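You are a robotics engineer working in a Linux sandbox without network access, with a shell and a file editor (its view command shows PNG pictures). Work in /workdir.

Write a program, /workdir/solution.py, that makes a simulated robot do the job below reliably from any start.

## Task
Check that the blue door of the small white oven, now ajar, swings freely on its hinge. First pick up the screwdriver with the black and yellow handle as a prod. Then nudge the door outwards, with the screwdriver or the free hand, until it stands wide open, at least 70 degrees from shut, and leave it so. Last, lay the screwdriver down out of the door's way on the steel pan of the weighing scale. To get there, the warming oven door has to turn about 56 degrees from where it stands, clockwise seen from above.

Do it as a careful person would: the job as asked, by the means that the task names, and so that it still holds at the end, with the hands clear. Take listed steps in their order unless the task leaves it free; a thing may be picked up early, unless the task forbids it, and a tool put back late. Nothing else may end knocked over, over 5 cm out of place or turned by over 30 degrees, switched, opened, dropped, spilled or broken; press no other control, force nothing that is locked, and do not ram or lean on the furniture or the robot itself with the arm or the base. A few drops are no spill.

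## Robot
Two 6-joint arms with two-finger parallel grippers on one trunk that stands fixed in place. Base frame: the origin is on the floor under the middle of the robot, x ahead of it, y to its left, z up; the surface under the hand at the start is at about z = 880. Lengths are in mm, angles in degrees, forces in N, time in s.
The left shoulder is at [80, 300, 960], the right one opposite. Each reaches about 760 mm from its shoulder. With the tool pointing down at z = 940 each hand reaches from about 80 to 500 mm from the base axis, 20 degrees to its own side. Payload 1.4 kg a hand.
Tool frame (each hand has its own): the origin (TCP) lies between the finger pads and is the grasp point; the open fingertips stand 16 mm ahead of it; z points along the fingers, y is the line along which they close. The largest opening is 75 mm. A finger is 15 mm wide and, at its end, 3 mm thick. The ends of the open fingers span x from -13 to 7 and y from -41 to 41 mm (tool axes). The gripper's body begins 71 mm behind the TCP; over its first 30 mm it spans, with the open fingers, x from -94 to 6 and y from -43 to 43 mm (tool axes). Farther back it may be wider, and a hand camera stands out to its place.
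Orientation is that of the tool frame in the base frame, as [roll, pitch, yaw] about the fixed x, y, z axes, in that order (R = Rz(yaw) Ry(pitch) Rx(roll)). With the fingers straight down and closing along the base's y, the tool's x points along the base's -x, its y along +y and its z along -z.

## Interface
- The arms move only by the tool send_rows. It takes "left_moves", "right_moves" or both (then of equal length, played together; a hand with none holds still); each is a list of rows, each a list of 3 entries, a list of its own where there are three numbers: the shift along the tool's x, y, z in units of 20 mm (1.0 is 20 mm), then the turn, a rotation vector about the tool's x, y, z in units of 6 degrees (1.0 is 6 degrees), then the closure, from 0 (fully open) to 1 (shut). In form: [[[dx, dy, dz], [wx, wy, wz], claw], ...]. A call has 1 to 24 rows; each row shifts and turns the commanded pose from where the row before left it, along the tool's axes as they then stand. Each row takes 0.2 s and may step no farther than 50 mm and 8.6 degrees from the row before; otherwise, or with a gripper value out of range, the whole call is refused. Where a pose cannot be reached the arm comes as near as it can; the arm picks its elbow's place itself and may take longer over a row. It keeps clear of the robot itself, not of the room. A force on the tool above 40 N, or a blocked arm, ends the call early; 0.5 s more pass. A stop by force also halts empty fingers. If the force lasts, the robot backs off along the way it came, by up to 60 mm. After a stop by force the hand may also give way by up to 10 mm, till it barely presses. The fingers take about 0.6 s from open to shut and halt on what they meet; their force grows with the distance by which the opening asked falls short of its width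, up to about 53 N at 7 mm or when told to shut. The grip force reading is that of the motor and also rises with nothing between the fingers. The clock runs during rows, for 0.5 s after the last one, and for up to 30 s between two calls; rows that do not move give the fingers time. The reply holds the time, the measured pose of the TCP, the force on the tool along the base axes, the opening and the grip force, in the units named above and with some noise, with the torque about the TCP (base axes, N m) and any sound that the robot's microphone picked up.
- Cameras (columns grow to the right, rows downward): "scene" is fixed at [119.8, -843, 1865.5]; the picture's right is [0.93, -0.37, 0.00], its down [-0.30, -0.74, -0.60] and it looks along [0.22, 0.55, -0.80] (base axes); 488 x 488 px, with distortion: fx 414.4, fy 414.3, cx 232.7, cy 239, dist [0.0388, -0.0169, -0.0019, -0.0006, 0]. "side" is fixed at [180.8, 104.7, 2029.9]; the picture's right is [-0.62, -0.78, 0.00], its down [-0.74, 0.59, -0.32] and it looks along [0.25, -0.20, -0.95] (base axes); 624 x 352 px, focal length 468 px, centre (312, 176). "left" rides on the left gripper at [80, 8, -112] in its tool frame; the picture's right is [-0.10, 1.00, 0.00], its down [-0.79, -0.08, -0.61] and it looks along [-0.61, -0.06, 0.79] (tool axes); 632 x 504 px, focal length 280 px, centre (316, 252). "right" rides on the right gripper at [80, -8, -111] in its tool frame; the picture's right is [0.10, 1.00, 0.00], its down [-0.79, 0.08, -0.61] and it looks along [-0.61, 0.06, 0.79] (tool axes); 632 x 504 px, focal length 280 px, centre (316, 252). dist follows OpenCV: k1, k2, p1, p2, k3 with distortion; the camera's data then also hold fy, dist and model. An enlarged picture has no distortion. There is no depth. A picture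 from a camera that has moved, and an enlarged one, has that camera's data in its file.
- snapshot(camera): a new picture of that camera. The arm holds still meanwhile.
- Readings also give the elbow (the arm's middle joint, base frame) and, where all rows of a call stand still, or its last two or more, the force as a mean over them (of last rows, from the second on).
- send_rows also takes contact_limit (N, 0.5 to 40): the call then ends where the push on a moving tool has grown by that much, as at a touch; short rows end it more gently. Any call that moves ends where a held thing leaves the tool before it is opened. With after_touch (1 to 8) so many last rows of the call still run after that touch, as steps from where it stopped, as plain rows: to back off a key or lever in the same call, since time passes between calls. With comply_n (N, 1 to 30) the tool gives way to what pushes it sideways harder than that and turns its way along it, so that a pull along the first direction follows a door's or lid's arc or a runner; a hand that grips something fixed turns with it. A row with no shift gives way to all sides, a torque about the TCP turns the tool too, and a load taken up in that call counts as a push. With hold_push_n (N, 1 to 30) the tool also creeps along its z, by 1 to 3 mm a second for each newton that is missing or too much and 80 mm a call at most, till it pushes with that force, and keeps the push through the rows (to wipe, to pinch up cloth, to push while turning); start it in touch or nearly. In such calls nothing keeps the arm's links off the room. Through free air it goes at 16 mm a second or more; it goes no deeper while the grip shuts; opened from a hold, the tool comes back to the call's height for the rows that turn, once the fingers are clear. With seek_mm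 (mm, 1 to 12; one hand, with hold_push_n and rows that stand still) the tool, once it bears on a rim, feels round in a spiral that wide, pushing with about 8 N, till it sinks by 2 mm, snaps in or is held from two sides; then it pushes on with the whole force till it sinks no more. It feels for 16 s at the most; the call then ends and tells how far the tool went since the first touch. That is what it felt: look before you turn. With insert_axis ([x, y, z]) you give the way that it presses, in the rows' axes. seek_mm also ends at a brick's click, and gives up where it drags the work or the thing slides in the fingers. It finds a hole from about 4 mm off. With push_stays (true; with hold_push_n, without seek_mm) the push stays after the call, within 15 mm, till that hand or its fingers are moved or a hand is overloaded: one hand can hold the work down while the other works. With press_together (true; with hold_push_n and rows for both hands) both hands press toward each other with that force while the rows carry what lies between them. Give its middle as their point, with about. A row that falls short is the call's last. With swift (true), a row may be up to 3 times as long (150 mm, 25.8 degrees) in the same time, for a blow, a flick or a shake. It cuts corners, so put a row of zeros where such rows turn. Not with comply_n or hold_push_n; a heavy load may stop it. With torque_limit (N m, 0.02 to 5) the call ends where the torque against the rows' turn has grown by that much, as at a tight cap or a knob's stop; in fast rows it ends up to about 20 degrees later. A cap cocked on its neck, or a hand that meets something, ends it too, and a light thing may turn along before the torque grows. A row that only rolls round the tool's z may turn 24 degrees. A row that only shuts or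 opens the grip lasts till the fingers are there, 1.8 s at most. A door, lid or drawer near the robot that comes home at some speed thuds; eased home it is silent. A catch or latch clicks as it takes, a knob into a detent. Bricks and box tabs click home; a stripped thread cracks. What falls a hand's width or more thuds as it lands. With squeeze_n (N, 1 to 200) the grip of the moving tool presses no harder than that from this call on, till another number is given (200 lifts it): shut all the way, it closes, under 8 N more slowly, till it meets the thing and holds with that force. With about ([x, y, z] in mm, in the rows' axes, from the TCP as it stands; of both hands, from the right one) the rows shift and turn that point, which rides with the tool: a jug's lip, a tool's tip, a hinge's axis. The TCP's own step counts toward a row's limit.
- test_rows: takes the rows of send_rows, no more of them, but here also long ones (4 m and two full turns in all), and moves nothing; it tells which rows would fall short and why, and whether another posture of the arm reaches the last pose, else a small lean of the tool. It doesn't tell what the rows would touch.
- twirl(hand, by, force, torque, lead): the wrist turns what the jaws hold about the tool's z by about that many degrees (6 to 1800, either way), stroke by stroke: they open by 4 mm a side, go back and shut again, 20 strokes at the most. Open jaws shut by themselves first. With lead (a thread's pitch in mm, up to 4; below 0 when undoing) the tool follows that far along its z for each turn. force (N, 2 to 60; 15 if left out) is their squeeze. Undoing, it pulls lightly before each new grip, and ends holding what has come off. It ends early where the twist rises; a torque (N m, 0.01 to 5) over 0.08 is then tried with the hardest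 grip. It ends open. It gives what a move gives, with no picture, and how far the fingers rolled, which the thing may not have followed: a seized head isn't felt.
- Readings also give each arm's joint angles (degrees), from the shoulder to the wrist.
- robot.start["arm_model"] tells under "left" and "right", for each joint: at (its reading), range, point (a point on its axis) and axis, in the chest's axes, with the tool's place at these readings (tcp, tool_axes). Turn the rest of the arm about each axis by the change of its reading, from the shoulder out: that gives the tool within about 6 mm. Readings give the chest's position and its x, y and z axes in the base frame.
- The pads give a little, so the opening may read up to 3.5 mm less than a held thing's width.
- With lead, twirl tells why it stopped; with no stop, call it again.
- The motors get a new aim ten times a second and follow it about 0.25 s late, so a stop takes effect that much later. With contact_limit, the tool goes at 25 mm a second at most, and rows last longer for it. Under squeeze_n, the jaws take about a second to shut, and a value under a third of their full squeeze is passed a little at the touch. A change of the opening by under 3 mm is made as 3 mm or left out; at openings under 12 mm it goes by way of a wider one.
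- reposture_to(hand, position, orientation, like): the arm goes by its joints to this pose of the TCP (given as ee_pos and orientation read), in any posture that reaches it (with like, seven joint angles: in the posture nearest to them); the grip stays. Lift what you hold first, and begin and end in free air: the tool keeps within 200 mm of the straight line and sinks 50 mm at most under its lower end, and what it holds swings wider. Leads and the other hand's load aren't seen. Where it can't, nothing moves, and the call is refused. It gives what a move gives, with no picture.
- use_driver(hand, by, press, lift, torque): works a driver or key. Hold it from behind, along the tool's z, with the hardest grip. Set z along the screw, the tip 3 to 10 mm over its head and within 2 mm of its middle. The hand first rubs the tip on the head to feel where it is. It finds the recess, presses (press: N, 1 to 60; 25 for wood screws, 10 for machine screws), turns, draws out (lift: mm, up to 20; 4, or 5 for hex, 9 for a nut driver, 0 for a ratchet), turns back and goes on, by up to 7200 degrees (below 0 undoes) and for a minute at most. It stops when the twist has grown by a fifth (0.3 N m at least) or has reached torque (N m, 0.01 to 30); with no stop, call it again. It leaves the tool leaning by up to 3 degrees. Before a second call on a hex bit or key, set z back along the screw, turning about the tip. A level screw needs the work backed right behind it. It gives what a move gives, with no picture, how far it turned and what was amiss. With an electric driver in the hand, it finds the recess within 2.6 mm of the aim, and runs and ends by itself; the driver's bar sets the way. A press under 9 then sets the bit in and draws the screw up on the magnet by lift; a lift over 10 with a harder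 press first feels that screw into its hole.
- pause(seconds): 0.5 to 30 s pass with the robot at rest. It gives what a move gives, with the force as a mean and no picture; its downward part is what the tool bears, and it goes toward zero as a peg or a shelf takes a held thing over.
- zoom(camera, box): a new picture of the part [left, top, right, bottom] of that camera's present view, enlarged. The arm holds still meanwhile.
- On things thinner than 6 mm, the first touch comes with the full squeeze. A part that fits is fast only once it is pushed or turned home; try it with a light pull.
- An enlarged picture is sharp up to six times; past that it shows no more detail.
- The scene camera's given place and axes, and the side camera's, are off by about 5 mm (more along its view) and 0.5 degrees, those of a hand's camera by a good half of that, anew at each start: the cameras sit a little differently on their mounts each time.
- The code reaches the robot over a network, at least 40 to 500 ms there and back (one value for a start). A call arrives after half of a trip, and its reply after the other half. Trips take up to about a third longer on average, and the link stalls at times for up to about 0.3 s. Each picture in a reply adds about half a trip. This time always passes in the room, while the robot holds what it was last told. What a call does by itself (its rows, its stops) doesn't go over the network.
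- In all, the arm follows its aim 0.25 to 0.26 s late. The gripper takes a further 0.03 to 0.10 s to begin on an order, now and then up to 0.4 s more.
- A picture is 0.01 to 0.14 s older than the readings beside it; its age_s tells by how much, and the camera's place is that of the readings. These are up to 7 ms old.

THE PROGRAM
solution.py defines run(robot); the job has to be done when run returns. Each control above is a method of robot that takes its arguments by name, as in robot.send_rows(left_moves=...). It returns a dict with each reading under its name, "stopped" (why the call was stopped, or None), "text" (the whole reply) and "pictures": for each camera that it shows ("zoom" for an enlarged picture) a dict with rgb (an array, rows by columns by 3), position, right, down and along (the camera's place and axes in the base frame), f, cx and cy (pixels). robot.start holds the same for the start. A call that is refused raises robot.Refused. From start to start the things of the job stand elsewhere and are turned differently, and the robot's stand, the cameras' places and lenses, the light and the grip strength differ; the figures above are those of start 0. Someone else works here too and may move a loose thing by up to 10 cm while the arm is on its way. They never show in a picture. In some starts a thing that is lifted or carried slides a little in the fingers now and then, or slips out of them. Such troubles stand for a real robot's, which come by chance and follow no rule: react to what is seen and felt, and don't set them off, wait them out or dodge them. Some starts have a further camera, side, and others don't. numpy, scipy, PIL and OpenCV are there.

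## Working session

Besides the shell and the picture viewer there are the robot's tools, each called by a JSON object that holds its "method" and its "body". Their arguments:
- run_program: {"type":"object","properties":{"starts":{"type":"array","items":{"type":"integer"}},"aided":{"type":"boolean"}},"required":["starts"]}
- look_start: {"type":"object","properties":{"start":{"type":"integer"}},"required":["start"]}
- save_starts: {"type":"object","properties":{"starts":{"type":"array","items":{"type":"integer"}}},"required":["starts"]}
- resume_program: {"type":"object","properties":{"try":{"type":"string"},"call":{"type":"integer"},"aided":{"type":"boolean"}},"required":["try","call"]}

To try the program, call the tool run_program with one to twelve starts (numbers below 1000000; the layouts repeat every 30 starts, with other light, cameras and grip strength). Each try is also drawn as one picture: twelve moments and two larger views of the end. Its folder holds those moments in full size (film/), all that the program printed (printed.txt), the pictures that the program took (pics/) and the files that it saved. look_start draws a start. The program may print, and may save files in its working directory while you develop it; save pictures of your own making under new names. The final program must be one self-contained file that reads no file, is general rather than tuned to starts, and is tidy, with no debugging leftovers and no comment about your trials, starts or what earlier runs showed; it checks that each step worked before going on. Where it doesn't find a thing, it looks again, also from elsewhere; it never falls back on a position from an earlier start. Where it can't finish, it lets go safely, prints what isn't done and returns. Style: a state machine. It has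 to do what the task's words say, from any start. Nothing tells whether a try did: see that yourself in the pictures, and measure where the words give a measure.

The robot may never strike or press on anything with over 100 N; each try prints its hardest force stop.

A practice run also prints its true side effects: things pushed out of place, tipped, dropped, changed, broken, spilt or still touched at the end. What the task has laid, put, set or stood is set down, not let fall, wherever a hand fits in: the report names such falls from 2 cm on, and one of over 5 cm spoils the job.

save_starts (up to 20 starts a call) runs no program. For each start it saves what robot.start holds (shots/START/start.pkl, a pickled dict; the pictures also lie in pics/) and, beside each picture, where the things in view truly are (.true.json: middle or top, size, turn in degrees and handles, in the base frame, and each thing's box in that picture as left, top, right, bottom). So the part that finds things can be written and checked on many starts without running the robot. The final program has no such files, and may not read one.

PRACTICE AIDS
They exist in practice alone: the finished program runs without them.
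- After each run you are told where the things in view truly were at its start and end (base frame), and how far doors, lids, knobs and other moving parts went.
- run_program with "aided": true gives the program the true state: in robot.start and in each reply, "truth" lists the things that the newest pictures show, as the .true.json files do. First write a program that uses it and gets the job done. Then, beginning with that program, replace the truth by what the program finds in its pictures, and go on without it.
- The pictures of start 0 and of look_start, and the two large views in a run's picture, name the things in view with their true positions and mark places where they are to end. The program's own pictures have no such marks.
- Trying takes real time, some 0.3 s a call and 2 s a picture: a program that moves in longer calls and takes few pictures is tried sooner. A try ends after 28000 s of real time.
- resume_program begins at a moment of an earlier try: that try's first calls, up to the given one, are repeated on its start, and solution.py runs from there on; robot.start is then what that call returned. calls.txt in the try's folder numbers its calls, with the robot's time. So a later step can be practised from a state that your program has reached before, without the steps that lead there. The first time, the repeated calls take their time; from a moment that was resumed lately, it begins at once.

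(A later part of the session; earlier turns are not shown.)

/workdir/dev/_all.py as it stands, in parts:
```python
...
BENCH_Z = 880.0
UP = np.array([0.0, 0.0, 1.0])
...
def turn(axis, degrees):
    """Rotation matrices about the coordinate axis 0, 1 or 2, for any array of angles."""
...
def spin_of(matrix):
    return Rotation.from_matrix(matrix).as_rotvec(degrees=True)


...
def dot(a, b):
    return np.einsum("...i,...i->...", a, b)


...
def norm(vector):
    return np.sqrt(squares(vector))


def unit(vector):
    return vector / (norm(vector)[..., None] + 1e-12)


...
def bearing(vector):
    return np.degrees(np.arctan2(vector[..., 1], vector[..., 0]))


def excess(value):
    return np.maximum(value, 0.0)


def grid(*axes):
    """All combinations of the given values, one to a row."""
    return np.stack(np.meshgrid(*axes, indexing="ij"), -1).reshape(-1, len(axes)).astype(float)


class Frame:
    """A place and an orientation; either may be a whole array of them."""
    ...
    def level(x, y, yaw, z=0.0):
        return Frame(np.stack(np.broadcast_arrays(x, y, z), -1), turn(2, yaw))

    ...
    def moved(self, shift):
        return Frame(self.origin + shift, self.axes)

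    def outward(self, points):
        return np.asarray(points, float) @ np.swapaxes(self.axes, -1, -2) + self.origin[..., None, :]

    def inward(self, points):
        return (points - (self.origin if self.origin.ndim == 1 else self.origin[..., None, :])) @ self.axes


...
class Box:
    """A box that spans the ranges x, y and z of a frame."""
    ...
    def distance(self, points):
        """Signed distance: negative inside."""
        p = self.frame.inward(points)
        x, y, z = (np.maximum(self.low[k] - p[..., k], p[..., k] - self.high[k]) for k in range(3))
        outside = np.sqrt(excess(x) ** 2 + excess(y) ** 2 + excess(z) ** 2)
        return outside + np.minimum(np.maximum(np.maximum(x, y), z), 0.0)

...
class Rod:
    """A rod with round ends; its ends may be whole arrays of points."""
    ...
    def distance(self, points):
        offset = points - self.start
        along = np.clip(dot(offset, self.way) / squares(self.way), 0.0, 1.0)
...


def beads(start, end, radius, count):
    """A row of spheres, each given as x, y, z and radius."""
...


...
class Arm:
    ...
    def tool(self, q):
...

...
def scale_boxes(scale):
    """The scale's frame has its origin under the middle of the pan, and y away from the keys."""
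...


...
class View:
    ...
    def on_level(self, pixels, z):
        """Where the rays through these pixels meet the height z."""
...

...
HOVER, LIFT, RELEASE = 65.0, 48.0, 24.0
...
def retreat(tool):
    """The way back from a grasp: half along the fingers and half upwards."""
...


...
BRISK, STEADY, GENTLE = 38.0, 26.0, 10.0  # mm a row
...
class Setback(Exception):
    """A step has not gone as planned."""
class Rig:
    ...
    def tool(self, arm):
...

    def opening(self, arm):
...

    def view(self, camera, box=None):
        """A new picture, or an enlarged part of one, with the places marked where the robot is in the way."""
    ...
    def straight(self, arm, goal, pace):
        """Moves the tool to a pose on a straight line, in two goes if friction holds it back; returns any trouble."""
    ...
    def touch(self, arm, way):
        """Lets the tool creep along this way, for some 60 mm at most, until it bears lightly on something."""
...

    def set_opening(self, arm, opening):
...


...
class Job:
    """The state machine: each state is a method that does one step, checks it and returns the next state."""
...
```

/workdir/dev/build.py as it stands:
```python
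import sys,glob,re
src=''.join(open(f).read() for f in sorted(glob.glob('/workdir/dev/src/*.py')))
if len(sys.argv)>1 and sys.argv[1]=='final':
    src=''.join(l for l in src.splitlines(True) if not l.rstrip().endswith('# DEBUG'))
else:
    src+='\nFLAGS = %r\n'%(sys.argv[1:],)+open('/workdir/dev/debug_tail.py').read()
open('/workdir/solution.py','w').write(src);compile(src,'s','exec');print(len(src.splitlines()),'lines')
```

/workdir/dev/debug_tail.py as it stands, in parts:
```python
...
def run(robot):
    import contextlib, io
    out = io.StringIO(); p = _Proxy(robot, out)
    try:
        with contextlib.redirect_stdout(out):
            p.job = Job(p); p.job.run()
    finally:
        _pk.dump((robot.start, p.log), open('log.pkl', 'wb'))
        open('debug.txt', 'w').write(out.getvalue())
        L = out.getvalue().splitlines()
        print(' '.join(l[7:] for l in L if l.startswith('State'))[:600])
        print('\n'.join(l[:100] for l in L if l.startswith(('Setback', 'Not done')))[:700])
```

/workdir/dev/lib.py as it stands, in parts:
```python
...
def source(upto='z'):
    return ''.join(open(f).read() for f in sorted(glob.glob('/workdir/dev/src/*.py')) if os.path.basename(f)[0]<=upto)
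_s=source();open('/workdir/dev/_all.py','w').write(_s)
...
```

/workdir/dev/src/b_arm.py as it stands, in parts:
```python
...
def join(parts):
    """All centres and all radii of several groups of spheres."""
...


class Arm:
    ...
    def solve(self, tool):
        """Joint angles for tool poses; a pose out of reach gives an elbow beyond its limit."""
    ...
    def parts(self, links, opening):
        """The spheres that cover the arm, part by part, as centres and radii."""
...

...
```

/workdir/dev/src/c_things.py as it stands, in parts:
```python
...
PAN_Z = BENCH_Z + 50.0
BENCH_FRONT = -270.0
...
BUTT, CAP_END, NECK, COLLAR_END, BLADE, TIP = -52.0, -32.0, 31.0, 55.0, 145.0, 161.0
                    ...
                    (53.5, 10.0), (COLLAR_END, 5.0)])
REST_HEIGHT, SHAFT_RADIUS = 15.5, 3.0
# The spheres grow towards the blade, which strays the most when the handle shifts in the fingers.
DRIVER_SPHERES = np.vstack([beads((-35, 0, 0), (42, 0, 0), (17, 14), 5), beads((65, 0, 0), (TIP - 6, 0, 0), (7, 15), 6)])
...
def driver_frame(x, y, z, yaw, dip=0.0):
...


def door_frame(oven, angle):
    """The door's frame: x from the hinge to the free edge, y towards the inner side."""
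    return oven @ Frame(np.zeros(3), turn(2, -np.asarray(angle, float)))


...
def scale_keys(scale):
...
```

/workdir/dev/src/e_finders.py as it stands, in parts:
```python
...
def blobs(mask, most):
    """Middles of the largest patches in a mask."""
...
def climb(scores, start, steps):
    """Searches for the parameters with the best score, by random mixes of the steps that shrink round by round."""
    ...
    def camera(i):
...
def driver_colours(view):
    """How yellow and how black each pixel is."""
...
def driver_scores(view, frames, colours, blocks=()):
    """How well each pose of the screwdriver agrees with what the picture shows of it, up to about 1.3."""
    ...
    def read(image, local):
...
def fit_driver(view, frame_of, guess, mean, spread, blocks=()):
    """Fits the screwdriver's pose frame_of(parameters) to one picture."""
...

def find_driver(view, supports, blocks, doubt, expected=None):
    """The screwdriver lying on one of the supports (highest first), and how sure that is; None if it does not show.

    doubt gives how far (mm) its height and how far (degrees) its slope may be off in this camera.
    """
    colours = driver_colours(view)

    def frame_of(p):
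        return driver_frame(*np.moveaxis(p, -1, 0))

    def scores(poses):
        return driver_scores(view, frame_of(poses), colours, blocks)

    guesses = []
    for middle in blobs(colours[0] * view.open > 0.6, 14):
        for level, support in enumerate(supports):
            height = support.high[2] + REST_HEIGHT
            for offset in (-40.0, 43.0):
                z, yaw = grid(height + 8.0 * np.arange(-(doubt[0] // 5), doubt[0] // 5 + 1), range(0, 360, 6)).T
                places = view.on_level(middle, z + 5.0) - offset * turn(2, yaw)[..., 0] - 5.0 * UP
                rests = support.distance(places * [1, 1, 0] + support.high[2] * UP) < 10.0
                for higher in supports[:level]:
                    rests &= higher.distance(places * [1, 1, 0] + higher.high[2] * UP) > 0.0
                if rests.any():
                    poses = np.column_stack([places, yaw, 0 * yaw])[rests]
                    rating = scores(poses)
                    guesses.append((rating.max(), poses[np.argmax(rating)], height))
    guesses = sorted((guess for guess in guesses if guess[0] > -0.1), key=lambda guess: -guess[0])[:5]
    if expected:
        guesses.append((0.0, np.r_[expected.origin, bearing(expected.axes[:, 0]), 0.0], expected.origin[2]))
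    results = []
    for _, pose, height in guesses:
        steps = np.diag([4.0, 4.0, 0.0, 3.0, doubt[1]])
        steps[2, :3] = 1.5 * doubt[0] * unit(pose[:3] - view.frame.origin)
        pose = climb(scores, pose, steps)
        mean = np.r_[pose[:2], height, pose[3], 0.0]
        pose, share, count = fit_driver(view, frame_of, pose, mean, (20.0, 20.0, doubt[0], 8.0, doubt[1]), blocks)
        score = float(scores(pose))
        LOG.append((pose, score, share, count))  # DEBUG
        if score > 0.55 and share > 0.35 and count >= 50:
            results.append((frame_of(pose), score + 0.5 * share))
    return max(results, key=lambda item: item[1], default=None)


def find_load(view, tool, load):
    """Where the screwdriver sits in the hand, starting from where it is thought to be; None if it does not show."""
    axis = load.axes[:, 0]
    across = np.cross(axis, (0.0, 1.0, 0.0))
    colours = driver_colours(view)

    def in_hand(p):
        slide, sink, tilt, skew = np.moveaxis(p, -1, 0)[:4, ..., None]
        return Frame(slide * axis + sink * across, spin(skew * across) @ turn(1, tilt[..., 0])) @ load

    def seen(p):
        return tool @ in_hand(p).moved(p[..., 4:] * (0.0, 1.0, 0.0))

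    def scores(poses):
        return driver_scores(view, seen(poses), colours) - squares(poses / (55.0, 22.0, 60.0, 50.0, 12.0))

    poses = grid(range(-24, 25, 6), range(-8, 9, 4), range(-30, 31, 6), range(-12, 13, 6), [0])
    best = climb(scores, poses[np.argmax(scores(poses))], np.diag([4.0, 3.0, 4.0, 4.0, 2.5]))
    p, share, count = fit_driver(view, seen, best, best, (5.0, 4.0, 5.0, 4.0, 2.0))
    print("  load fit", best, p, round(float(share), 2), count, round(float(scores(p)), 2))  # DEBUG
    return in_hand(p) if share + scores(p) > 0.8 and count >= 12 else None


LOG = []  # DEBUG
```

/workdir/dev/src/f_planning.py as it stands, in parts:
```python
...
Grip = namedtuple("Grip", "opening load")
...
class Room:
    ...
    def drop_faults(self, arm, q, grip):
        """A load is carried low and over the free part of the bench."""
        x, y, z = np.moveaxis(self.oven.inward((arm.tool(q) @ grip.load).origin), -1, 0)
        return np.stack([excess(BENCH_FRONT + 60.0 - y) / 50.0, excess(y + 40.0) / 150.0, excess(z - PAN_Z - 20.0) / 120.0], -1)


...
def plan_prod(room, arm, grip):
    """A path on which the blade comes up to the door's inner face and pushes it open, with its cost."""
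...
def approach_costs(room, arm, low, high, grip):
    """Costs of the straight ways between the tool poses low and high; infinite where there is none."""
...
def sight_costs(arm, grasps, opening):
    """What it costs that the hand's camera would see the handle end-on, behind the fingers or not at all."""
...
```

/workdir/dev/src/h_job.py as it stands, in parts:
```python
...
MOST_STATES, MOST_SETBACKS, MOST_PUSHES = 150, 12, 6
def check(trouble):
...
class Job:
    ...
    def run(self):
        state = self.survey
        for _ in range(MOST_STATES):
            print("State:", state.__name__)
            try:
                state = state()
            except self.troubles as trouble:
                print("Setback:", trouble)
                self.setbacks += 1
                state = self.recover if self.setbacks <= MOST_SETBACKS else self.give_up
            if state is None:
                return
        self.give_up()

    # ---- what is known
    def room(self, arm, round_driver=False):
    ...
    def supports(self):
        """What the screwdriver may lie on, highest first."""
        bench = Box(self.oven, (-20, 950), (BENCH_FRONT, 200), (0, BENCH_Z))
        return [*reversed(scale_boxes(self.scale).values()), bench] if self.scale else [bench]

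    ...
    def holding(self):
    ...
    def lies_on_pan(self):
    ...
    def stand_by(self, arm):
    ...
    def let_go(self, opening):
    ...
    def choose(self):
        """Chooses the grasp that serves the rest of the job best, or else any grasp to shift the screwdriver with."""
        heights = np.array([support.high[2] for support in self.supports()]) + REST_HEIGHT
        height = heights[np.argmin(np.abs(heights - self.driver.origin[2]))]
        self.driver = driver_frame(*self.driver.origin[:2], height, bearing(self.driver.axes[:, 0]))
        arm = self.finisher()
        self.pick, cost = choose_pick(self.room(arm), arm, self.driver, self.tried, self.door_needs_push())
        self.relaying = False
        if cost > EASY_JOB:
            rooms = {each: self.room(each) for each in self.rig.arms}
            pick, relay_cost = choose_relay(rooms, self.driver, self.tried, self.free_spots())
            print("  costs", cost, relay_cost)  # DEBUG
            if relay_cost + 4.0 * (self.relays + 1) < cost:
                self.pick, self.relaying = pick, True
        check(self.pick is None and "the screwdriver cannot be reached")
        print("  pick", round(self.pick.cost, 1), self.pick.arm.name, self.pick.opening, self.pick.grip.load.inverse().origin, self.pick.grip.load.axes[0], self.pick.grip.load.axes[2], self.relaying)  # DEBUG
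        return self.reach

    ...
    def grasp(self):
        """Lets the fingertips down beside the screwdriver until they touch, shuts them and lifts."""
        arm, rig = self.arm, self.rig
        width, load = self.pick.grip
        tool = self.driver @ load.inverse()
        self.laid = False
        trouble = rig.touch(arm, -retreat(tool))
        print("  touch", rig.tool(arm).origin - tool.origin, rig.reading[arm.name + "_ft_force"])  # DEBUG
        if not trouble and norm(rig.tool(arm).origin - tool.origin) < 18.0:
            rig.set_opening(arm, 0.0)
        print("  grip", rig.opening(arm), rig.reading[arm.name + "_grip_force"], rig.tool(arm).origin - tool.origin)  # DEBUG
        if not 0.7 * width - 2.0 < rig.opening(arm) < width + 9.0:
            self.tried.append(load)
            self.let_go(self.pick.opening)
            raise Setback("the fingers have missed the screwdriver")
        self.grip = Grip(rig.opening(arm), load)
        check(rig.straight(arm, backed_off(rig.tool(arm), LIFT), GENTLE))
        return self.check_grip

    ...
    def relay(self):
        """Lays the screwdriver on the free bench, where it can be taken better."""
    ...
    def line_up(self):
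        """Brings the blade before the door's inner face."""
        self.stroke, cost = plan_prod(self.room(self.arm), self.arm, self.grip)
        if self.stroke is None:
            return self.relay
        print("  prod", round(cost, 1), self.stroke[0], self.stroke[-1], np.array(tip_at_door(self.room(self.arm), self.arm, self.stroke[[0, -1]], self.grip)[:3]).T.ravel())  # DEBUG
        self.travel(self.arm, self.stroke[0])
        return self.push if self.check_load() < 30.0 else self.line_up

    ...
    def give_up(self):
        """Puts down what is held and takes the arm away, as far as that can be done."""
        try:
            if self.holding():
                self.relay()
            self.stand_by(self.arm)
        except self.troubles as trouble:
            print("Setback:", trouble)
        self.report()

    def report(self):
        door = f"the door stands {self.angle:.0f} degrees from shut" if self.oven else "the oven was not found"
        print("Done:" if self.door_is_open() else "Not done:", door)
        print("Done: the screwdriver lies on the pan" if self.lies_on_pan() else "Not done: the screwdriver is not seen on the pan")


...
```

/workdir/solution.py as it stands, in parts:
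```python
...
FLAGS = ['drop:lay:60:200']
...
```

View /workdir/view/a.png

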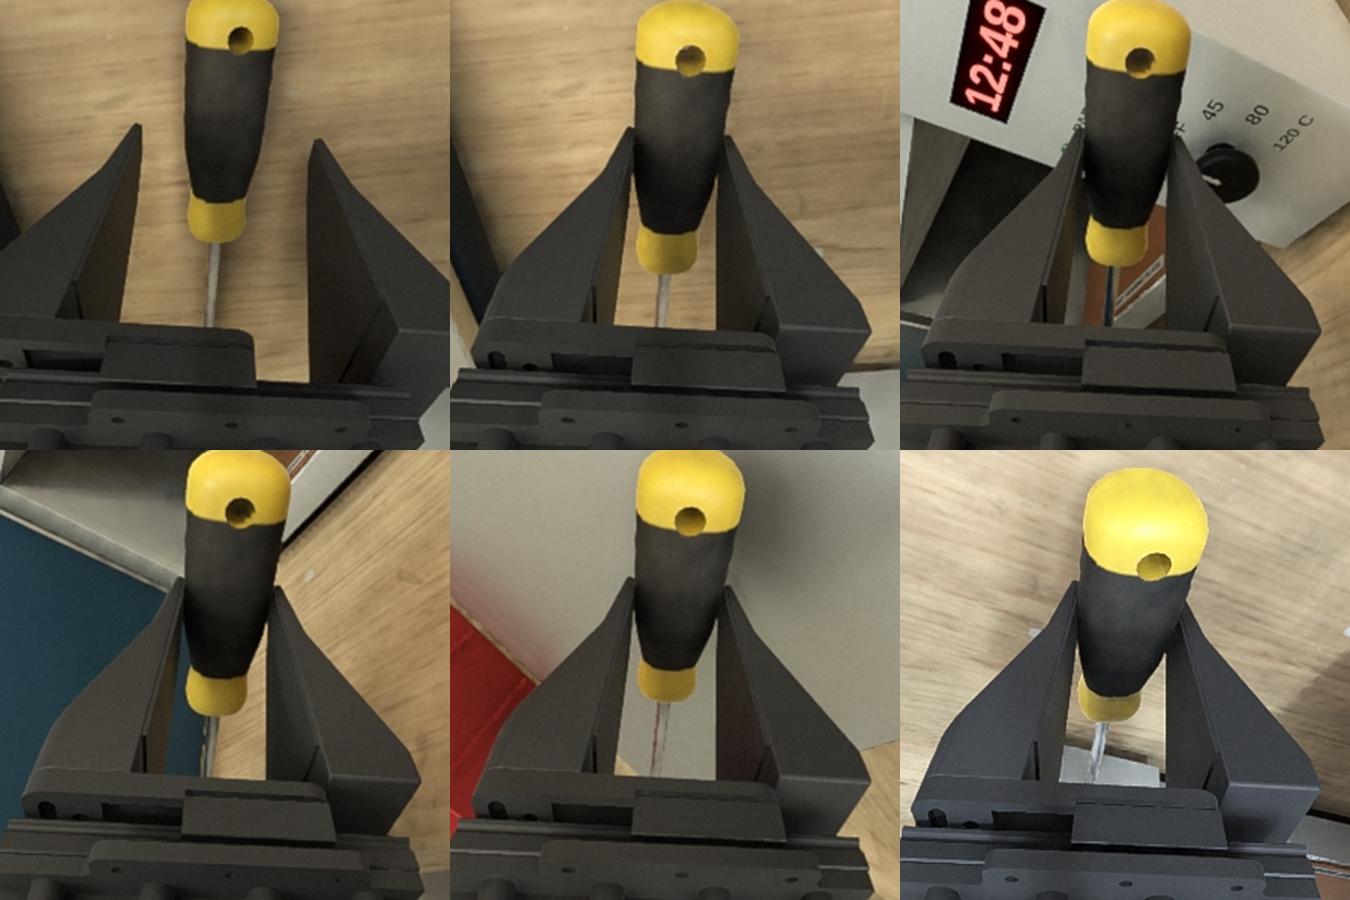

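```bash
cd /workdir; cp -r dev/src dev/src_v2; python3 - <<'E'
import re
def sub(f,a,b):
    p='dev/src/'+f;s=open(p).read();assert s.count(a)==1,(f,a,s.count(a));open(p,'w').write(s.replace(a,b))

sub('c_things.py','''REST_HEIGHT, SHAFT_RADIUS = 15.5, 3.0
''','''REST_HEIGHT, SHAFT_RADIUS, BALANCE_POINT = 15.5, 3.0, 20.0
''')
sub('c_things.py','''def door_frame(oven, angle):
''','''def driver_pose(frame):
    """The place, the yaw and the dip that give this frame of the screwdriver."""
    return np.r_[frame.origin, bearing(frame.axes[:, 0]), -np.degrees(np.arcsin(frame.axes[2, 0]))]


def resting(supports, x, y, yaw):
    """The height and the dip with which the screwdriver rests at these places; it may lean on a support's edge."""
    along, dips = np.arange(BUTT + 10, TIP, 12.0), np.arange(-24.0, 25.0, 3.0)
    points = Frame.level(x, y, yaw).outward(grid(along, [0], [0]))
    floor = np.max([box.high[2] * (box.distance(points + (box.high[2] - 6.0) * UP) < -5.0) for box in supports], 0)
    lowest = floor + np.where(along < COLLAR_END, REST_HEIGHT, SHAFT_RADIUS)
    slopes = np.tan(np.radians(dips))
    balance_heights = (lowest[..., None, :] + np.outer(slopes, along - BALANCE_POINT)).max(-1)
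    best = np.argmin(balance_heights, -1)
    return balance_heights.min(-1) + BALANCE_POINT * slopes[best], dips[best]


def door_frame(oven, angle):
''')

s=open('dev/src/e_finders.py').read()
a=s.index('def find_driver(');b=s.index('def find_load(')
s=s[:a]+'''def find_driver(view, supports, blocks, doubt, expected=None):
    """The screwdriver resting on the supports, and how sure that is; None if it does not show.

    doubt gives how far (mm) its height and how far (degrees) its dip may be off in this camera.
    """
    colours = driver_colours(view)

    def frame_of(p):
        return driver_frame(*np.moveaxis(p, -1, 0))

    def scores(poses):
        return driver_scores(view, frame_of(poses), colours, blocks)

    # Each yellow patch may be either end of the handle, at any height at which it could rest.
    guesses = []
    z, yaw = grid(np.linspace(BENCH_Z, PAN_Z, 7) + REST_HEIGHT, range(0, 360, 6)).T
    for middle in blobs(colours[0] * view.open > 0.6, 14):
        for offset in (-40.0, 43.0):
            x, y, _ = (view.on_level(middle, z + 5.0) - offset * turn(2, yaw)[..., 0]).T
            height, dip = resting(supports, x, y, yaw)
            poses = np.column_stack([x, y, z + offset * np.sin(np.radians(dip)), yaw, dip])
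            rests = np.abs(poses[:, 2] - height) < doubt[0] + 3.0
            if rests.any():
                rating = scores(poses[rests])
                guesses.append((rating.max(), poses[rests][np.argmax(rating)], height[rests][np.argmax(rating)]))
    guesses = sorted((guess for guess in guesses if guess[0] > -0.1), key=lambda guess: -guess[0])[:5]
    if expected:
        guesses.append((0.0, driver_pose(expected), expected.origin[2]))
    results = []
    for _, guess, height in guesses:
        steps = np.diag([4.0, 4.0, 0.0, 3.0, doubt[1]])
        steps[2, :3] = 1.5 * doubt[0] * unit(guess[:3] - view.frame.origin)
        pose = climb(scores, guess, steps)
        mean = np.r_[pose[:2], height, pose[3], guess[4]]
        pose, share, count = fit_driver(view, frame_of, pose, mean, (20.0, 20.0, doubt[0], 8.0, doubt[1]), blocks)
        score = float(scores(pose))
        LOG.append((pose, score, share, count))  # DEBUG
        if score > 0.55 and share > 0.35 and count >= 50:
            results.append((frame_of(pose), score + 0.5 * share))
    return max(results, key=lambda item: item[1], default=None)


'''+s[b:]
open('dev/src/e_finders.py','w').write(s)
E
cat dev/t_sd.py; cat dev/lib.py; ls dev
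```

```text
from t_plan import *
from rl import *
import _all
rows=[]
for s in ([int(x) for x in sys.argv[1:]] or range(40)):
    d,F,S,D=world(s)
    class Fk:
        start=d
        def snapshot(self,camera): return d
    rig=Rig(Fk());views=[rig.view(c) for c in rig.fixed_cameras]
    o,a,cor=find_oven(views)
    for v,c in zip(views,cor): v.frame=c@v.frame
    sup=[*reversed(scale_boxes(S).values()),Box(F,(-20,950),(BENCH_FRONT,200),(0,BENCH_Z))];bl=list(oven_boxes(F,30.).values())
    out=[]
    for name,v,db in list(zip(rig.fixed_cameras,views,[(2,1.5)]*2))+[(c,rig.view(c),(10,4)) for c in('right','left')]:
        _all.LOG.clear();f=find_driver(v,sup,bl,db)
        vis=v.shows(D.outward(grid(range(-45,56,10),[0],[8])),bl).mean()*(v.depth(D.origin)>0)
        wrong=[l[1]+l[2] for l in _all.LOG if norm(l[0][:3]-D.origin)>35 or abs(wrap(l[0][3]-bearing(D.axes[:,0])))>20]
        e='' if not f else '%.2f e%.0f/%.0f'%(f[1],norm((f[0].origin-D.origin)[:2]),wrap(bearing(f[0].axes[:,0])-bearing(D.axes[:,0])))
        if f or vis>0 or wrong: out.append('%s v%.1f %s w%.2f'%(name[:2],vis,e,max(wrong,default=0)))
    print(s,' | '.join(out))
import glob,os
from common import *
def source(upto='z'):
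    return ''.join(open(f).read() for f in sorted(glob.glob('/workdir/dev/src/*.py')) if os.path.basename(f)[0]<=upto)
_s=source();open('/workdir/dev/_all.py','w').write(_s)
from _all import *
np.set_printoptions(precision=1,suppress=True,linewidth=200)
_all.py
build.py
calib.py
colours.py
common.py
cover.txt
debug_tail.py
dims.json
exp_base.py
hp.py
hv.py
kin0.py
lib.py
meas.py
meas2.py
o.txt
ortho.py
rl.py
show.py
solution_v1_debug.py
src
src_v1
src_v2
summ.py
t1.py
t2.py
t3.py
t_cover.py
t_crop.py
t_door.py
t_kin.py
t_lay.py
t_opts.py
t_plan.py
t_plan2.py
t_prod.py
t_room.py
t_room2.py
t_room3.py
t_room4.py
t_sd.py
t_sd2.py
t_vis.py
```

```bash
cd /workdir; python3 - <<'E'
def sub(f,a,b):
    p='dev/src/'+f;s=open(p).read();assert s.count(a)==1,(f,a,s.count(a));open(p,'w').write(s.replace(a,b))
sub('e_finders.py','''    z, yaw = grid(np.linspace(BENCH_Z, PAN_Z, 7) + REST_HEIGHT, range(0, 360, 6)).T
''','''    z, yaw = grid(BENCH_Z + REST_HEIGHT + (PAN_Z - BENCH_Z) / 6 * np.arange(-2, 9), range(0, 360, 6)).T
''')
sub('e_finders.py','< doubt[0] + 3.0','< 1.5 * doubt[0] + 2.0')
sub('h_job.py','''        heights = np.array([support.high[2] for support in self.supports()]) + REST_HEIGHT
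        height = heights[np.argmin(np.abs(heights - self.driver.origin[2]))]
        self.driver = driver_frame(*self.driver.origin[:2], height, bearing(self.driver.axes[:, 0]))
''','''        x, y, _, yaw, _ = driver_pose(self.driver)
        height, dip = resting(self.supports(), x, y, yaw)
        self.driver = driver_frame(x, y, height, yaw, dip)
''')
sub('h_job.py','''        if not trouble and norm(rig.tool(arm).origin - tool.origin) < 18.0:
            rig.set_opening(arm, 0.0)
''','''        short = dot(rig.tool(arm).origin - tool.origin, retreat(tool))
        leaning = abs(driver_pose(self.driver)[-1]) > 8.0
        if leaning and short < -12.0:
            trouble = rig.straight(arm, tool, GENTLE)
        if not trouble and short < 18.0:
            rig.set_opening(arm, 0.0)
''')
sub('h_job.py','''        state = self.survey
        for _ in range(MOST_STATES):
            print("State:", state.__name__)
            try:
                state = state()
            except self.troubles as trouble:
                print("Setback:", trouble)
                self.setbacks += 1
                state = self.recover if self.setbacks <= MOST_SETBACKS else self.give_up
            if state is None:
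                return
        self.give_up()
''','''        state, steps = self.survey, 0
        while state:
            steps += 1
            state = self.enter(state if steps < MOST_STATES or state == self.report else self.give_up)

    def enter(self, state):
        """Does one state's step and returns the next state."""
        print("State:", state.__name__)
        try:
            return state()
        except self.troubles as trouble:
            print("Setback:", trouble)
            self.setbacks += 1
            return self.recover if self.setbacks <= MOST_SETBACKS else self.give_up
''')
sub('h_job.py','''        """Puts down what is held and takes the arm away, as far as that can be done."""
        try:
            if self.holding():
                self.relay()
            self.stand_by(self.arm)
        except self.troubles as trouble:
            print("Setback:", trouble)
        self.report()
''','''        """Puts down what is held, on a free spot or else where it is, and takes the arm away."""
        for state in (self.relay, self.lower):
            if self.holding():
                self.enter(state)
        if not self.holding():
            self.grip = None
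            self.enter(self.withdraw)
        return self.report

    def lower(self):
        """Lets the screwdriver straight down onto what is under it, and lets go."""
        for _ in range(6):
            height = self.rig.tool(self.arm).origin[2]
            check(height < BENCH_Z - 20.0 and "there is nothing under the screwdriver")
            check(self.rig.touch(self.arm, -UP))
            if height - self.rig.tool(self.arm).origin[2] < 5.0:
                self.let_go(self.rig.opening(self.arm) + RELEASE)
                return self.withdraw
        raise Setback("the screwdriver has not come down")
''')
sub('h_job.py','''        """What the screwdriver may lie on, highest first."""''','''        """What the screwdriver may lie on."""''')
sub('h_job.py','''[*reversed(scale_boxes(self.scale).values()), bench] if''','''[bench, *scale_boxes(self.scale).values()] if''')
E
cd dev; time OMP_NUM_THREADS=1 python3 t_sd.py 2>&1 | cut -c1-140
```

```text
0 sc v1.0 1.53 e3/-1 w1.38 | si v1.0 1.55 e1/-2 w1.21
1 sc v1.0 1.55 e3/1 w1.42 | si v1.0 1.59 e3/-1 w1.37
2 sc v1.0 1.58 e4/-2 w1.37 | si v1.0 1.63 e3/0 w1.32
3 sc v1.0 1.34 e3/-3 w1.22 | si v1.0 1.59 e3/0 w1.41 | ri v0.1  w1.13
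4 sc v1.0 1.65 e3/-4 w1.37 | si v1.0 1.42 e3/0 w1.33
5 sc v0.6 1.48 e4/-2 w1.74 | si v1.0 1.44 e1/1 w1.38 | ri v0.0  w0.26 | le v0.2  w1.12
6 sc v1.0 1.58 e2/4 w1.20 | si v1.0 1.76 e1/-1 w1.29
7 sc v0.8 1.55 e4/-1 w1.31 | si v1.0 1.70 e2/1 w1.58 | ri v0.0  w0.51
8 sc v0.1  w0.99 | si v1.0 1.39 e2/1 w1.34 | ri v0.0  w-0.33
9 sc v1.0 1.32 e2/-1 w1.29 | si v1.0 1.64 e3/0 w1.31
10 sc v1.0 1.43 e3/2 w1.11 | si v1.0 1.57 e1/0 w1.31
11 sc v1.0 1.56 e3/-1 w1.12 | si v1.0 1.49 e3/-2 w1.35
12 sc v1.0 1.44 e3/-2 w1.23 | si v1.0 1.18 e1/-1 w1.22 | ri v1.0  w0.22 | le v0.8  w0.00
13 sc v1.0 1.43 e1/-3 w1.36 | si v1.0 1.29 e2/-2 w1.43
14 sc v1.0 1.73 e4/2 w1.54 | si v0.7 1.32 e4/-2 w1.37
15 sc v1.0 1.25 e3/-3 w0.98 | si v1.0 1.71 e3/1 w1.35 | ri v0.0  w0.35
16 sc v1.0 1.33 e3/1 w1.38 | si v1.0 1.29 e1/0 w1.27
17 sc v1.0 1.36 e1/1 w1.20 | si v1.0 1.63 e3/-1 w1.20
18 sc v1.0 1.45 e2/3 w1.08 | si v1.0 1.59 e2/0 w1.27
19 sc v1.0 1.32 e3/1 w1.19 | si v1.0 1.36 e3/0 w1.26
20 sc v1.0 1.61 e2/-3 w1.42 | si v1.0 1.34 e2/0 w1.47 | ri v1.0 1.12 e16/-1 w1.18 | le v1.0 0.93 e132/-40 w1.15
21 sc v0.6 1.55 e1/-2 w1.58 | si v1.0 1.23 e1/-0 w1.47
22 sc v1.0 1.14 e2/-2 w1.17 | si v1.0 1.61 e4/1 w1.40
23 sc v0.3 1.44 e3/-5 w1.53 | si v1.0 1.65 e2/-1 w1.32 | ri v0.2  w0.00
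24 sc v1.0 1.62 e3/1 w1.39 | si v1.0 1.60 e2/-1 w1.68
25 sc v0.5 1.02 e18/177 w1.29 | si v1.0 1.66 e1/1 w1.45
26 sc v0.5 1.49 e6/-6 w1.63 | si v1.0 1.47 e3/-0 w1.26
27 sc v1.0 1.43 e2/-3 w1.39 | si v1.0 1.40 e2/-1 w1.30
28 sc v1.0 1.53 e1/-1 w1.33 | si v1.0 1.33 e3/-0 w1.38
29 sc v0.2 1.22 e4/-3 w1.36 | si v1.0 1.35 e3/0 w1.38
30 sc v1.0 1.45 e3/-2 w1.43 | si v1.0 1.11 e7/-2 w1.35
31 sc v1.0 1.35 e1/-1 w1.20 | si v1.0 1.56 e2/-1 w1.35
32 sc v1.0 1.58 e3/-3 w1.47 | si v1.0 1.52 e3/1 w1.46
33 sc v0.2 1.24 e1/-3 w1.45 | si v1.0 1.42 e2/-1 w1.12 | ri v0.1  w0.00
34 sc v1.0 1.46 e1/0 w1.15 | si v1.0 1.65 e2/-0 w1.46
35 sc v0.5 1.54 e3/-4 w1.45 | si v1.0 0.93 e3/1 w0.92 | ri v0.0  w0.12 | le v0.2  w1.31
36 sc v1.0 1.25 e2/1 w1.26 | si v1.0 1.51 e3/-2 w1.40
37 sc v1.0 1.35 e1/-1 w1.26 | si v1.0 1.62 e1/1 w1.64 | ri v0.0  w0.50
38 sc v0.5 1.53 e4/-2 w1.61 | si v1.0 1.57 e5/2 w1.39 | ri v0.0  w0.10
39 sc v1.0 1.36 e2/-2 w1.30 | si v1.0 1.32 e4/1 w1.40 | le v0.0  w-0.27
real	0m52.357s
user	0m52.195s
sys	0m0.160s
```

```bash
cd /workdir; grep -n '.\{121,\}' dev/src/*.py | grep -v '# DEBUG$'; python3 -m pyflakes --version; python3 -m pycodestyle --version
```

```text
dev/src/b_arm.py:111:                Rod(fore.origin + 50 * fore.axes[..., 2], wrist.origin, 42.0), Rod(bend, palm, 75.0), Rod(bend, lens, 25.0)]
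dev/src/c_things.py:10:PROFILE = np.array([(BUTT, 0.0), (-51.2, 7.0), (-49.8, 11.5), (-47.0, 14.3), (-42.0, 15.8), (-33.0, 16.0), (-14.0, 15.9),
dev/src/c_things.py:15:DRIVER_SPHERES = np.vstack([beads((-35, 0, 0), (42, 0, 0), (17, 14), 5), beads((65, 0, 0), (TIP - 6, 0, 0), (7, 15), 6)])
dev/src/e_finders.py:3:OVEN_LOOKS = {"door": (-1.0, 0.0, -0.5), "body": (-1.0, 1.0, 0.0), "panel": (-1.0, 1.0, 0.0), "plate": (-1.0, -0.5, 0.0)}
dev/src/e_finders.py:201:    blade = np.prod(read(black, grid((BLADE + 3, BLADE + 8, TIP - 3, TIP + 5, TIP + 12), [0.0], [0.0])), 0) @ [1, 1, 1, -1, -1]
dev/src/e_finders.py:216:    parts += [(points[rim & where], normals[rim & where], look) for where, look in ((grip, black_look), (~grip, yellow_look))]
dev/src/e_finders.py:223:    for places, look in ((np.arange(COLLAR_END + 10, BLADE - 5, 12), steel_look), (BLADE + np.array([4, 8, 12]), black_look)):
dev/src/f_planning.py:30:            self.shapes.update(scale_boxes(scale), keys=scale_keys(scale), behind=Box(scale, (-120, 900), (150, 600), clutter),
dev/src/f_planning.py:68:        return np.stack([excess(BENCH_FRONT + 60.0 - y) / 50.0, excess(y + 40.0) / 150.0, excess(z - PAN_Z - 20.0) / 120.0], -1)
dev/src/f_planning.py:196:    q = np.stack([arm.solve(Frame(low.origin + share * (high.origin - low.origin), low.axes)) for share in (0, 0.4, 1)], 1)
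dev/src/f_planning.py:251:        costs = approach_costs(room, arm, tools, hovers, Grip(width + spare, None)) + sight_costs(arm, grasps, width + spare)
dev/src/g_rig.py:48:                centres, radii = join({**parts, "column": (arm.foot + np.outer((-80, -40, 0, 50), UP), np.full(4, 46.0))})
dev/src/g_rig.py:75:            effort = np.r_[0.0, np.cumsum(np.maximum(norm(steps.origin), 5.0 * norm(spin_of(steps.axes))) / pace + 1e-9)]
dev/src/h_job.py:373:        print("Done: the screwdriver lies on the pan" if self.lies_on_pan() else "Not done: the screwdriver is not seen on the pan")
python3.13: No module named pyflakes
python3.13: No module named pycodestyle
```

```bash
cd /workdir; python3 - <<'E'
def sub(f,a,b):
    p='dev/src/'+f;s=open(p).read();assert s.count(a)==1,(f,a,s.count(a));open(p,'w').write(s.replace(a,b))
sub('b_arm.py','''wrist.origin, 42.0), Rod(bend, palm, 75.0), Rod(bend, lens, 25.0)]''','''wrist.origin, 42.0),
                Rod(bend, palm, 75.0), Rod(bend, lens, 25.0)]''')
sub('c_things.py','''PROFILE = np.array([(BUTT, 0.0), (-51.2, 7.0), (-49.8, 11.5), (-47.0, 14.3), (-42.0, 15.8), (-33.0, 16.0), (-14.0, 15.9),
                    (0.0, 15.6), (10.0, 15.0), (20.0, 13.6), (31.0, 11.9), (38.0, 12.4), (45.0, 13.0), (50.0, 12.6),
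                    (53.5, 10.0), (COLLAR_END, 5.0)])''','''PROFILE = np.array([(BUTT, 0.0), (-51.2, 7.0), (-49.8, 11.5), (-47.0, 14.3), (-42.0, 15.8), (-33.0, 16.0),
                    (-14.0, 15.9), (0.0, 15.6), (10.0, 15.0), (20.0, 13.6), (31.0, 11.9), (38.0, 12.4),
                    (45.0, 13.0), (50.0, 12.6), (53.5, 10.0), (COLLAR_END, 5.0)])''')
sub('c_things.py','''(17, 14), 5), beads((65''','''(17, 14), 5),
                            beads((65''')
sub('e_finders.py','''"body": (-1.0, 1.0, 0.0), "panel": (-1.0, 1.0, 0.0), "plate"''','''"body": (-1.0, 1.0, 0.0), "panel": (-1.0, 1.0, 0.0),
              "plate"''')
sub('e_finders.py','''    blade = np.prod(read(black, grid((BLADE + 3, BLADE + 8, TIP - 3, TIP + 5, TIP + 12), [0.0], [0.0])), 0) @ [1, 1, 1, -1, -1]
''','''    on_and_past_blade = grid((BLADE + 3, BLADE + 8, TIP - 3, TIP + 5, TIP + 12), [0.0], [0.0])
    blade = np.prod(read(black, on_and_past_blade), 0) @ [1, 1, 1, -1, -1]
''')
sub('e_finders.py','''    parts += [(points[rim & where], normals[rim & where], look) for where, look in ((grip, black_look), (~grip, yellow_look))]
''','''    for where, look in ((rim & grip, black_look), (rim & ~grip, yellow_look)):
        parts.append((points[where], normals[where], look))
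''')
sub('e_finders.py','''    for places, look in ((np.arange(COLLAR_END + 10, BLADE - 5, 12), steel_look), (BLADE + np.array([4, 8, 12]), black_look)):
''','''    shaft, blade = np.arange(COLLAR_END + 10, BLADE - 5, 12), BLADE + np.array([4, 8, 12])
    for places, look in ((shaft, steel_look), (blade, black_look)):
''')
sub('f_planning.py','''keys=scale_keys(scale), behind=Box(scale, (-120, 900), (150, 600), clutter),
''','''keys=scale_keys(scale),
                               behind=Box(scale, (-120, 900), (150, 600), clutter),
''')
sub('f_planning.py','''        x, y, z = np.moveaxis(self.oven.inward((arm.tool(q) @ grip.load).origin), -1, 0)
        return np.stack([excess(BENCH_FRONT + 60.0 - y) / 50.0, excess(y + 40.0) / 150.0, excess(z - PAN_Z - 20.0) / 120.0], -1)
''','''        _, y, z = np.moveaxis(self.oven.inward((arm.tool(q) @ grip.load).origin), -1, 0)
        return excess(np.stack([(BENCH_FRONT + 60.0 - y) / 50.0, (y + 40.0) / 150.0, (z - PAN_Z - 20.0) / 120.0], -1))
''')
sub('f_planning.py','''    q = np.stack([arm.solve(Frame(low.origin + share * (high.origin - low.origin), low.axes)) for share in (0, 0.4, 1)], 1)
''','''    q = np.stack([arm.solve(low.moved(share * (high.origin - low.origin))) for share in (0.0, 0.4, 1.0)], 1)
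''')
sub('f_planning.py','''        costs = approach_costs(room, arm, tools, hovers, Grip(width + spare, None)) + sight_costs(arm, grasps, width + spare)
''','''        costs = approach_costs(room, arm, tools, hovers, Grip(width + spare, None))
        costs += sight_costs(arm, grasps, width + spare)
''')
sub('g_rig.py','''                centres, radii = join({**parts, "column": (arm.foot + np.outer((-80, -40, 0, 50), UP), np.full(4, 46.0))})
''','''                parts["column"] = arm.foot + np.outer((-80, -40, 0, 50), UP), np.full(4, 46.0)
                centres, radii = join(parts)
''')
sub('g_rig.py','''            effort = np.r_[0.0, np.cumsum(np.maximum(norm(steps.origin), 5.0 * norm(spin_of(steps.axes))) / pace + 1e-9)]
''','''            lengths = np.maximum(norm(steps.origin), 5.0 * norm(spin_of(steps.axes)))
            effort = np.r_[0.0, np.cumsum(lengths / pace + 1e-9)]
''')
sub('h_job.py','''        print("Done: the screwdriver lies on the pan" if self.lies_on_pan() else "Not done: the screwdriver is not seen on the pan")''',
'''        if self.lies_on_pan():
            print("Done: the screwdriver lies on the pan")
        else:
            print("Not done: the screwdriver is", "still in the hand" if self.holding() else "not seen on the pan")''')
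sub('h_job.py','''        self.stroke, cost = plan_prod(self.room(self.arm), self.arm, self.grip)
''','''        self.stroke, _ = plan_prod(self.room(self.arm), self.arm, self.grip)
''')
sub('h_job.py','round(cost, 1), self.stroke[0]','round(_, 1), self.stroke[0]')
sub('e_finders.py','''

LOG = []  # DEBUG''','''LOG = []  # DEBUG''')
E
tail -c 300 dev/src/e_finders.py | cat -A | tail -5; head -3 dev/src/f_planning.py | cat -A; for f in dev/src/*.py; do echo $f; head -c 12 $f | od -c | head -1; tail -c 12 $f | od -c | head -1; done
```

```text
3.0, 4.0, 4.0, 2.5]))$
    p, share, count = fit_driver(view, seen, best, best, (5.0, 4.0, 5.0, 4.0, 2.0))$
    print("  load fit", best, p, round(float(share), 2), count, round(float(scores(p)), 2))  # DEBUG$
    return in_hand(p) if share + scores(p) > 0.8 and count >= 12 else None$
LOG = []  # DEBUG$
# ------------------------------------------------------------------------------------- planning$
$
SAFE_GAP, LEAST_GAP = 35.0, 6.0$
dev/src/a_geometry.py
0000000   "   "   "   O   p   e   n   s       t   h   e
0000000       c   o   u   n   t   )   ]   )  \n  \n  \n
dev/src/b_arm.py
0000000   #       -   -   -   -   -   -   -   -   -   -
0000000   s   ,       2   5   .   0   )   ]  \n  \n  \n
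dev/src/c_things.py
0000000   #       -   -   -   -   -   -   -   -   -   -
0000000   _   Z       +       4   5   )   )  \n  \n  \n
dev/src/d_views.py
0000000   #       -   -   -   -   -   -   -   -   -   -
0000000   a   m   e   .   a   x   e   s   )  \n  \n  \n
dev/src/e_finders.py
0000000   #       -   -   -   -   -   -   -   -   -   -
0000000   [   ]           #       D   E   B   U   G  \n
dev/src/f_planning.py
0000000   #       -   -   -   -   -   -   -   -   -   -
0000000   0   ,       2   0   0   0   )   )  \n  \n  \n
dev/src/g_rig.py
0000000   #       -   -   -   -   -   -   -   -   -   -
0000000   y   (   a   r   m   ,       2   )  \n  \n  \n
dev/src/h_job.py
0000000   #       -   -   -   -   -   -   -   -   -   -
0000000   o   b   o   t   )   .   r   u   n   (   )  \n
```

```bash
cd /workdir; python3 - <<'E'
p='dev/src/e_finders.py';s=open(p).read().replace('None\nLOG = []','None\n\n\nLOG = []');open(p,'w').write(s)
p='dev/debug_tail.py';s=open(p).read()
s=s.replace('''            p.job = Job(p); p.job.run()
''','''            p.job = Job(p)
            if 'giveup' in FLAGS:
                def push(): p.job.setbacks = 99; raise Setback('TEST give up')
                def relay(): raise Setback('TEST no relay')
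                p.job.push = push
                if p.rng.random() < 0.5 or 'norelay' in FLAGS: p.job.relay = relay
            p.job.run()
''')
open(p,'w').write(s)
E
python3 dev/build.py drop:lay:120:215
```

```text
1751 lines
```

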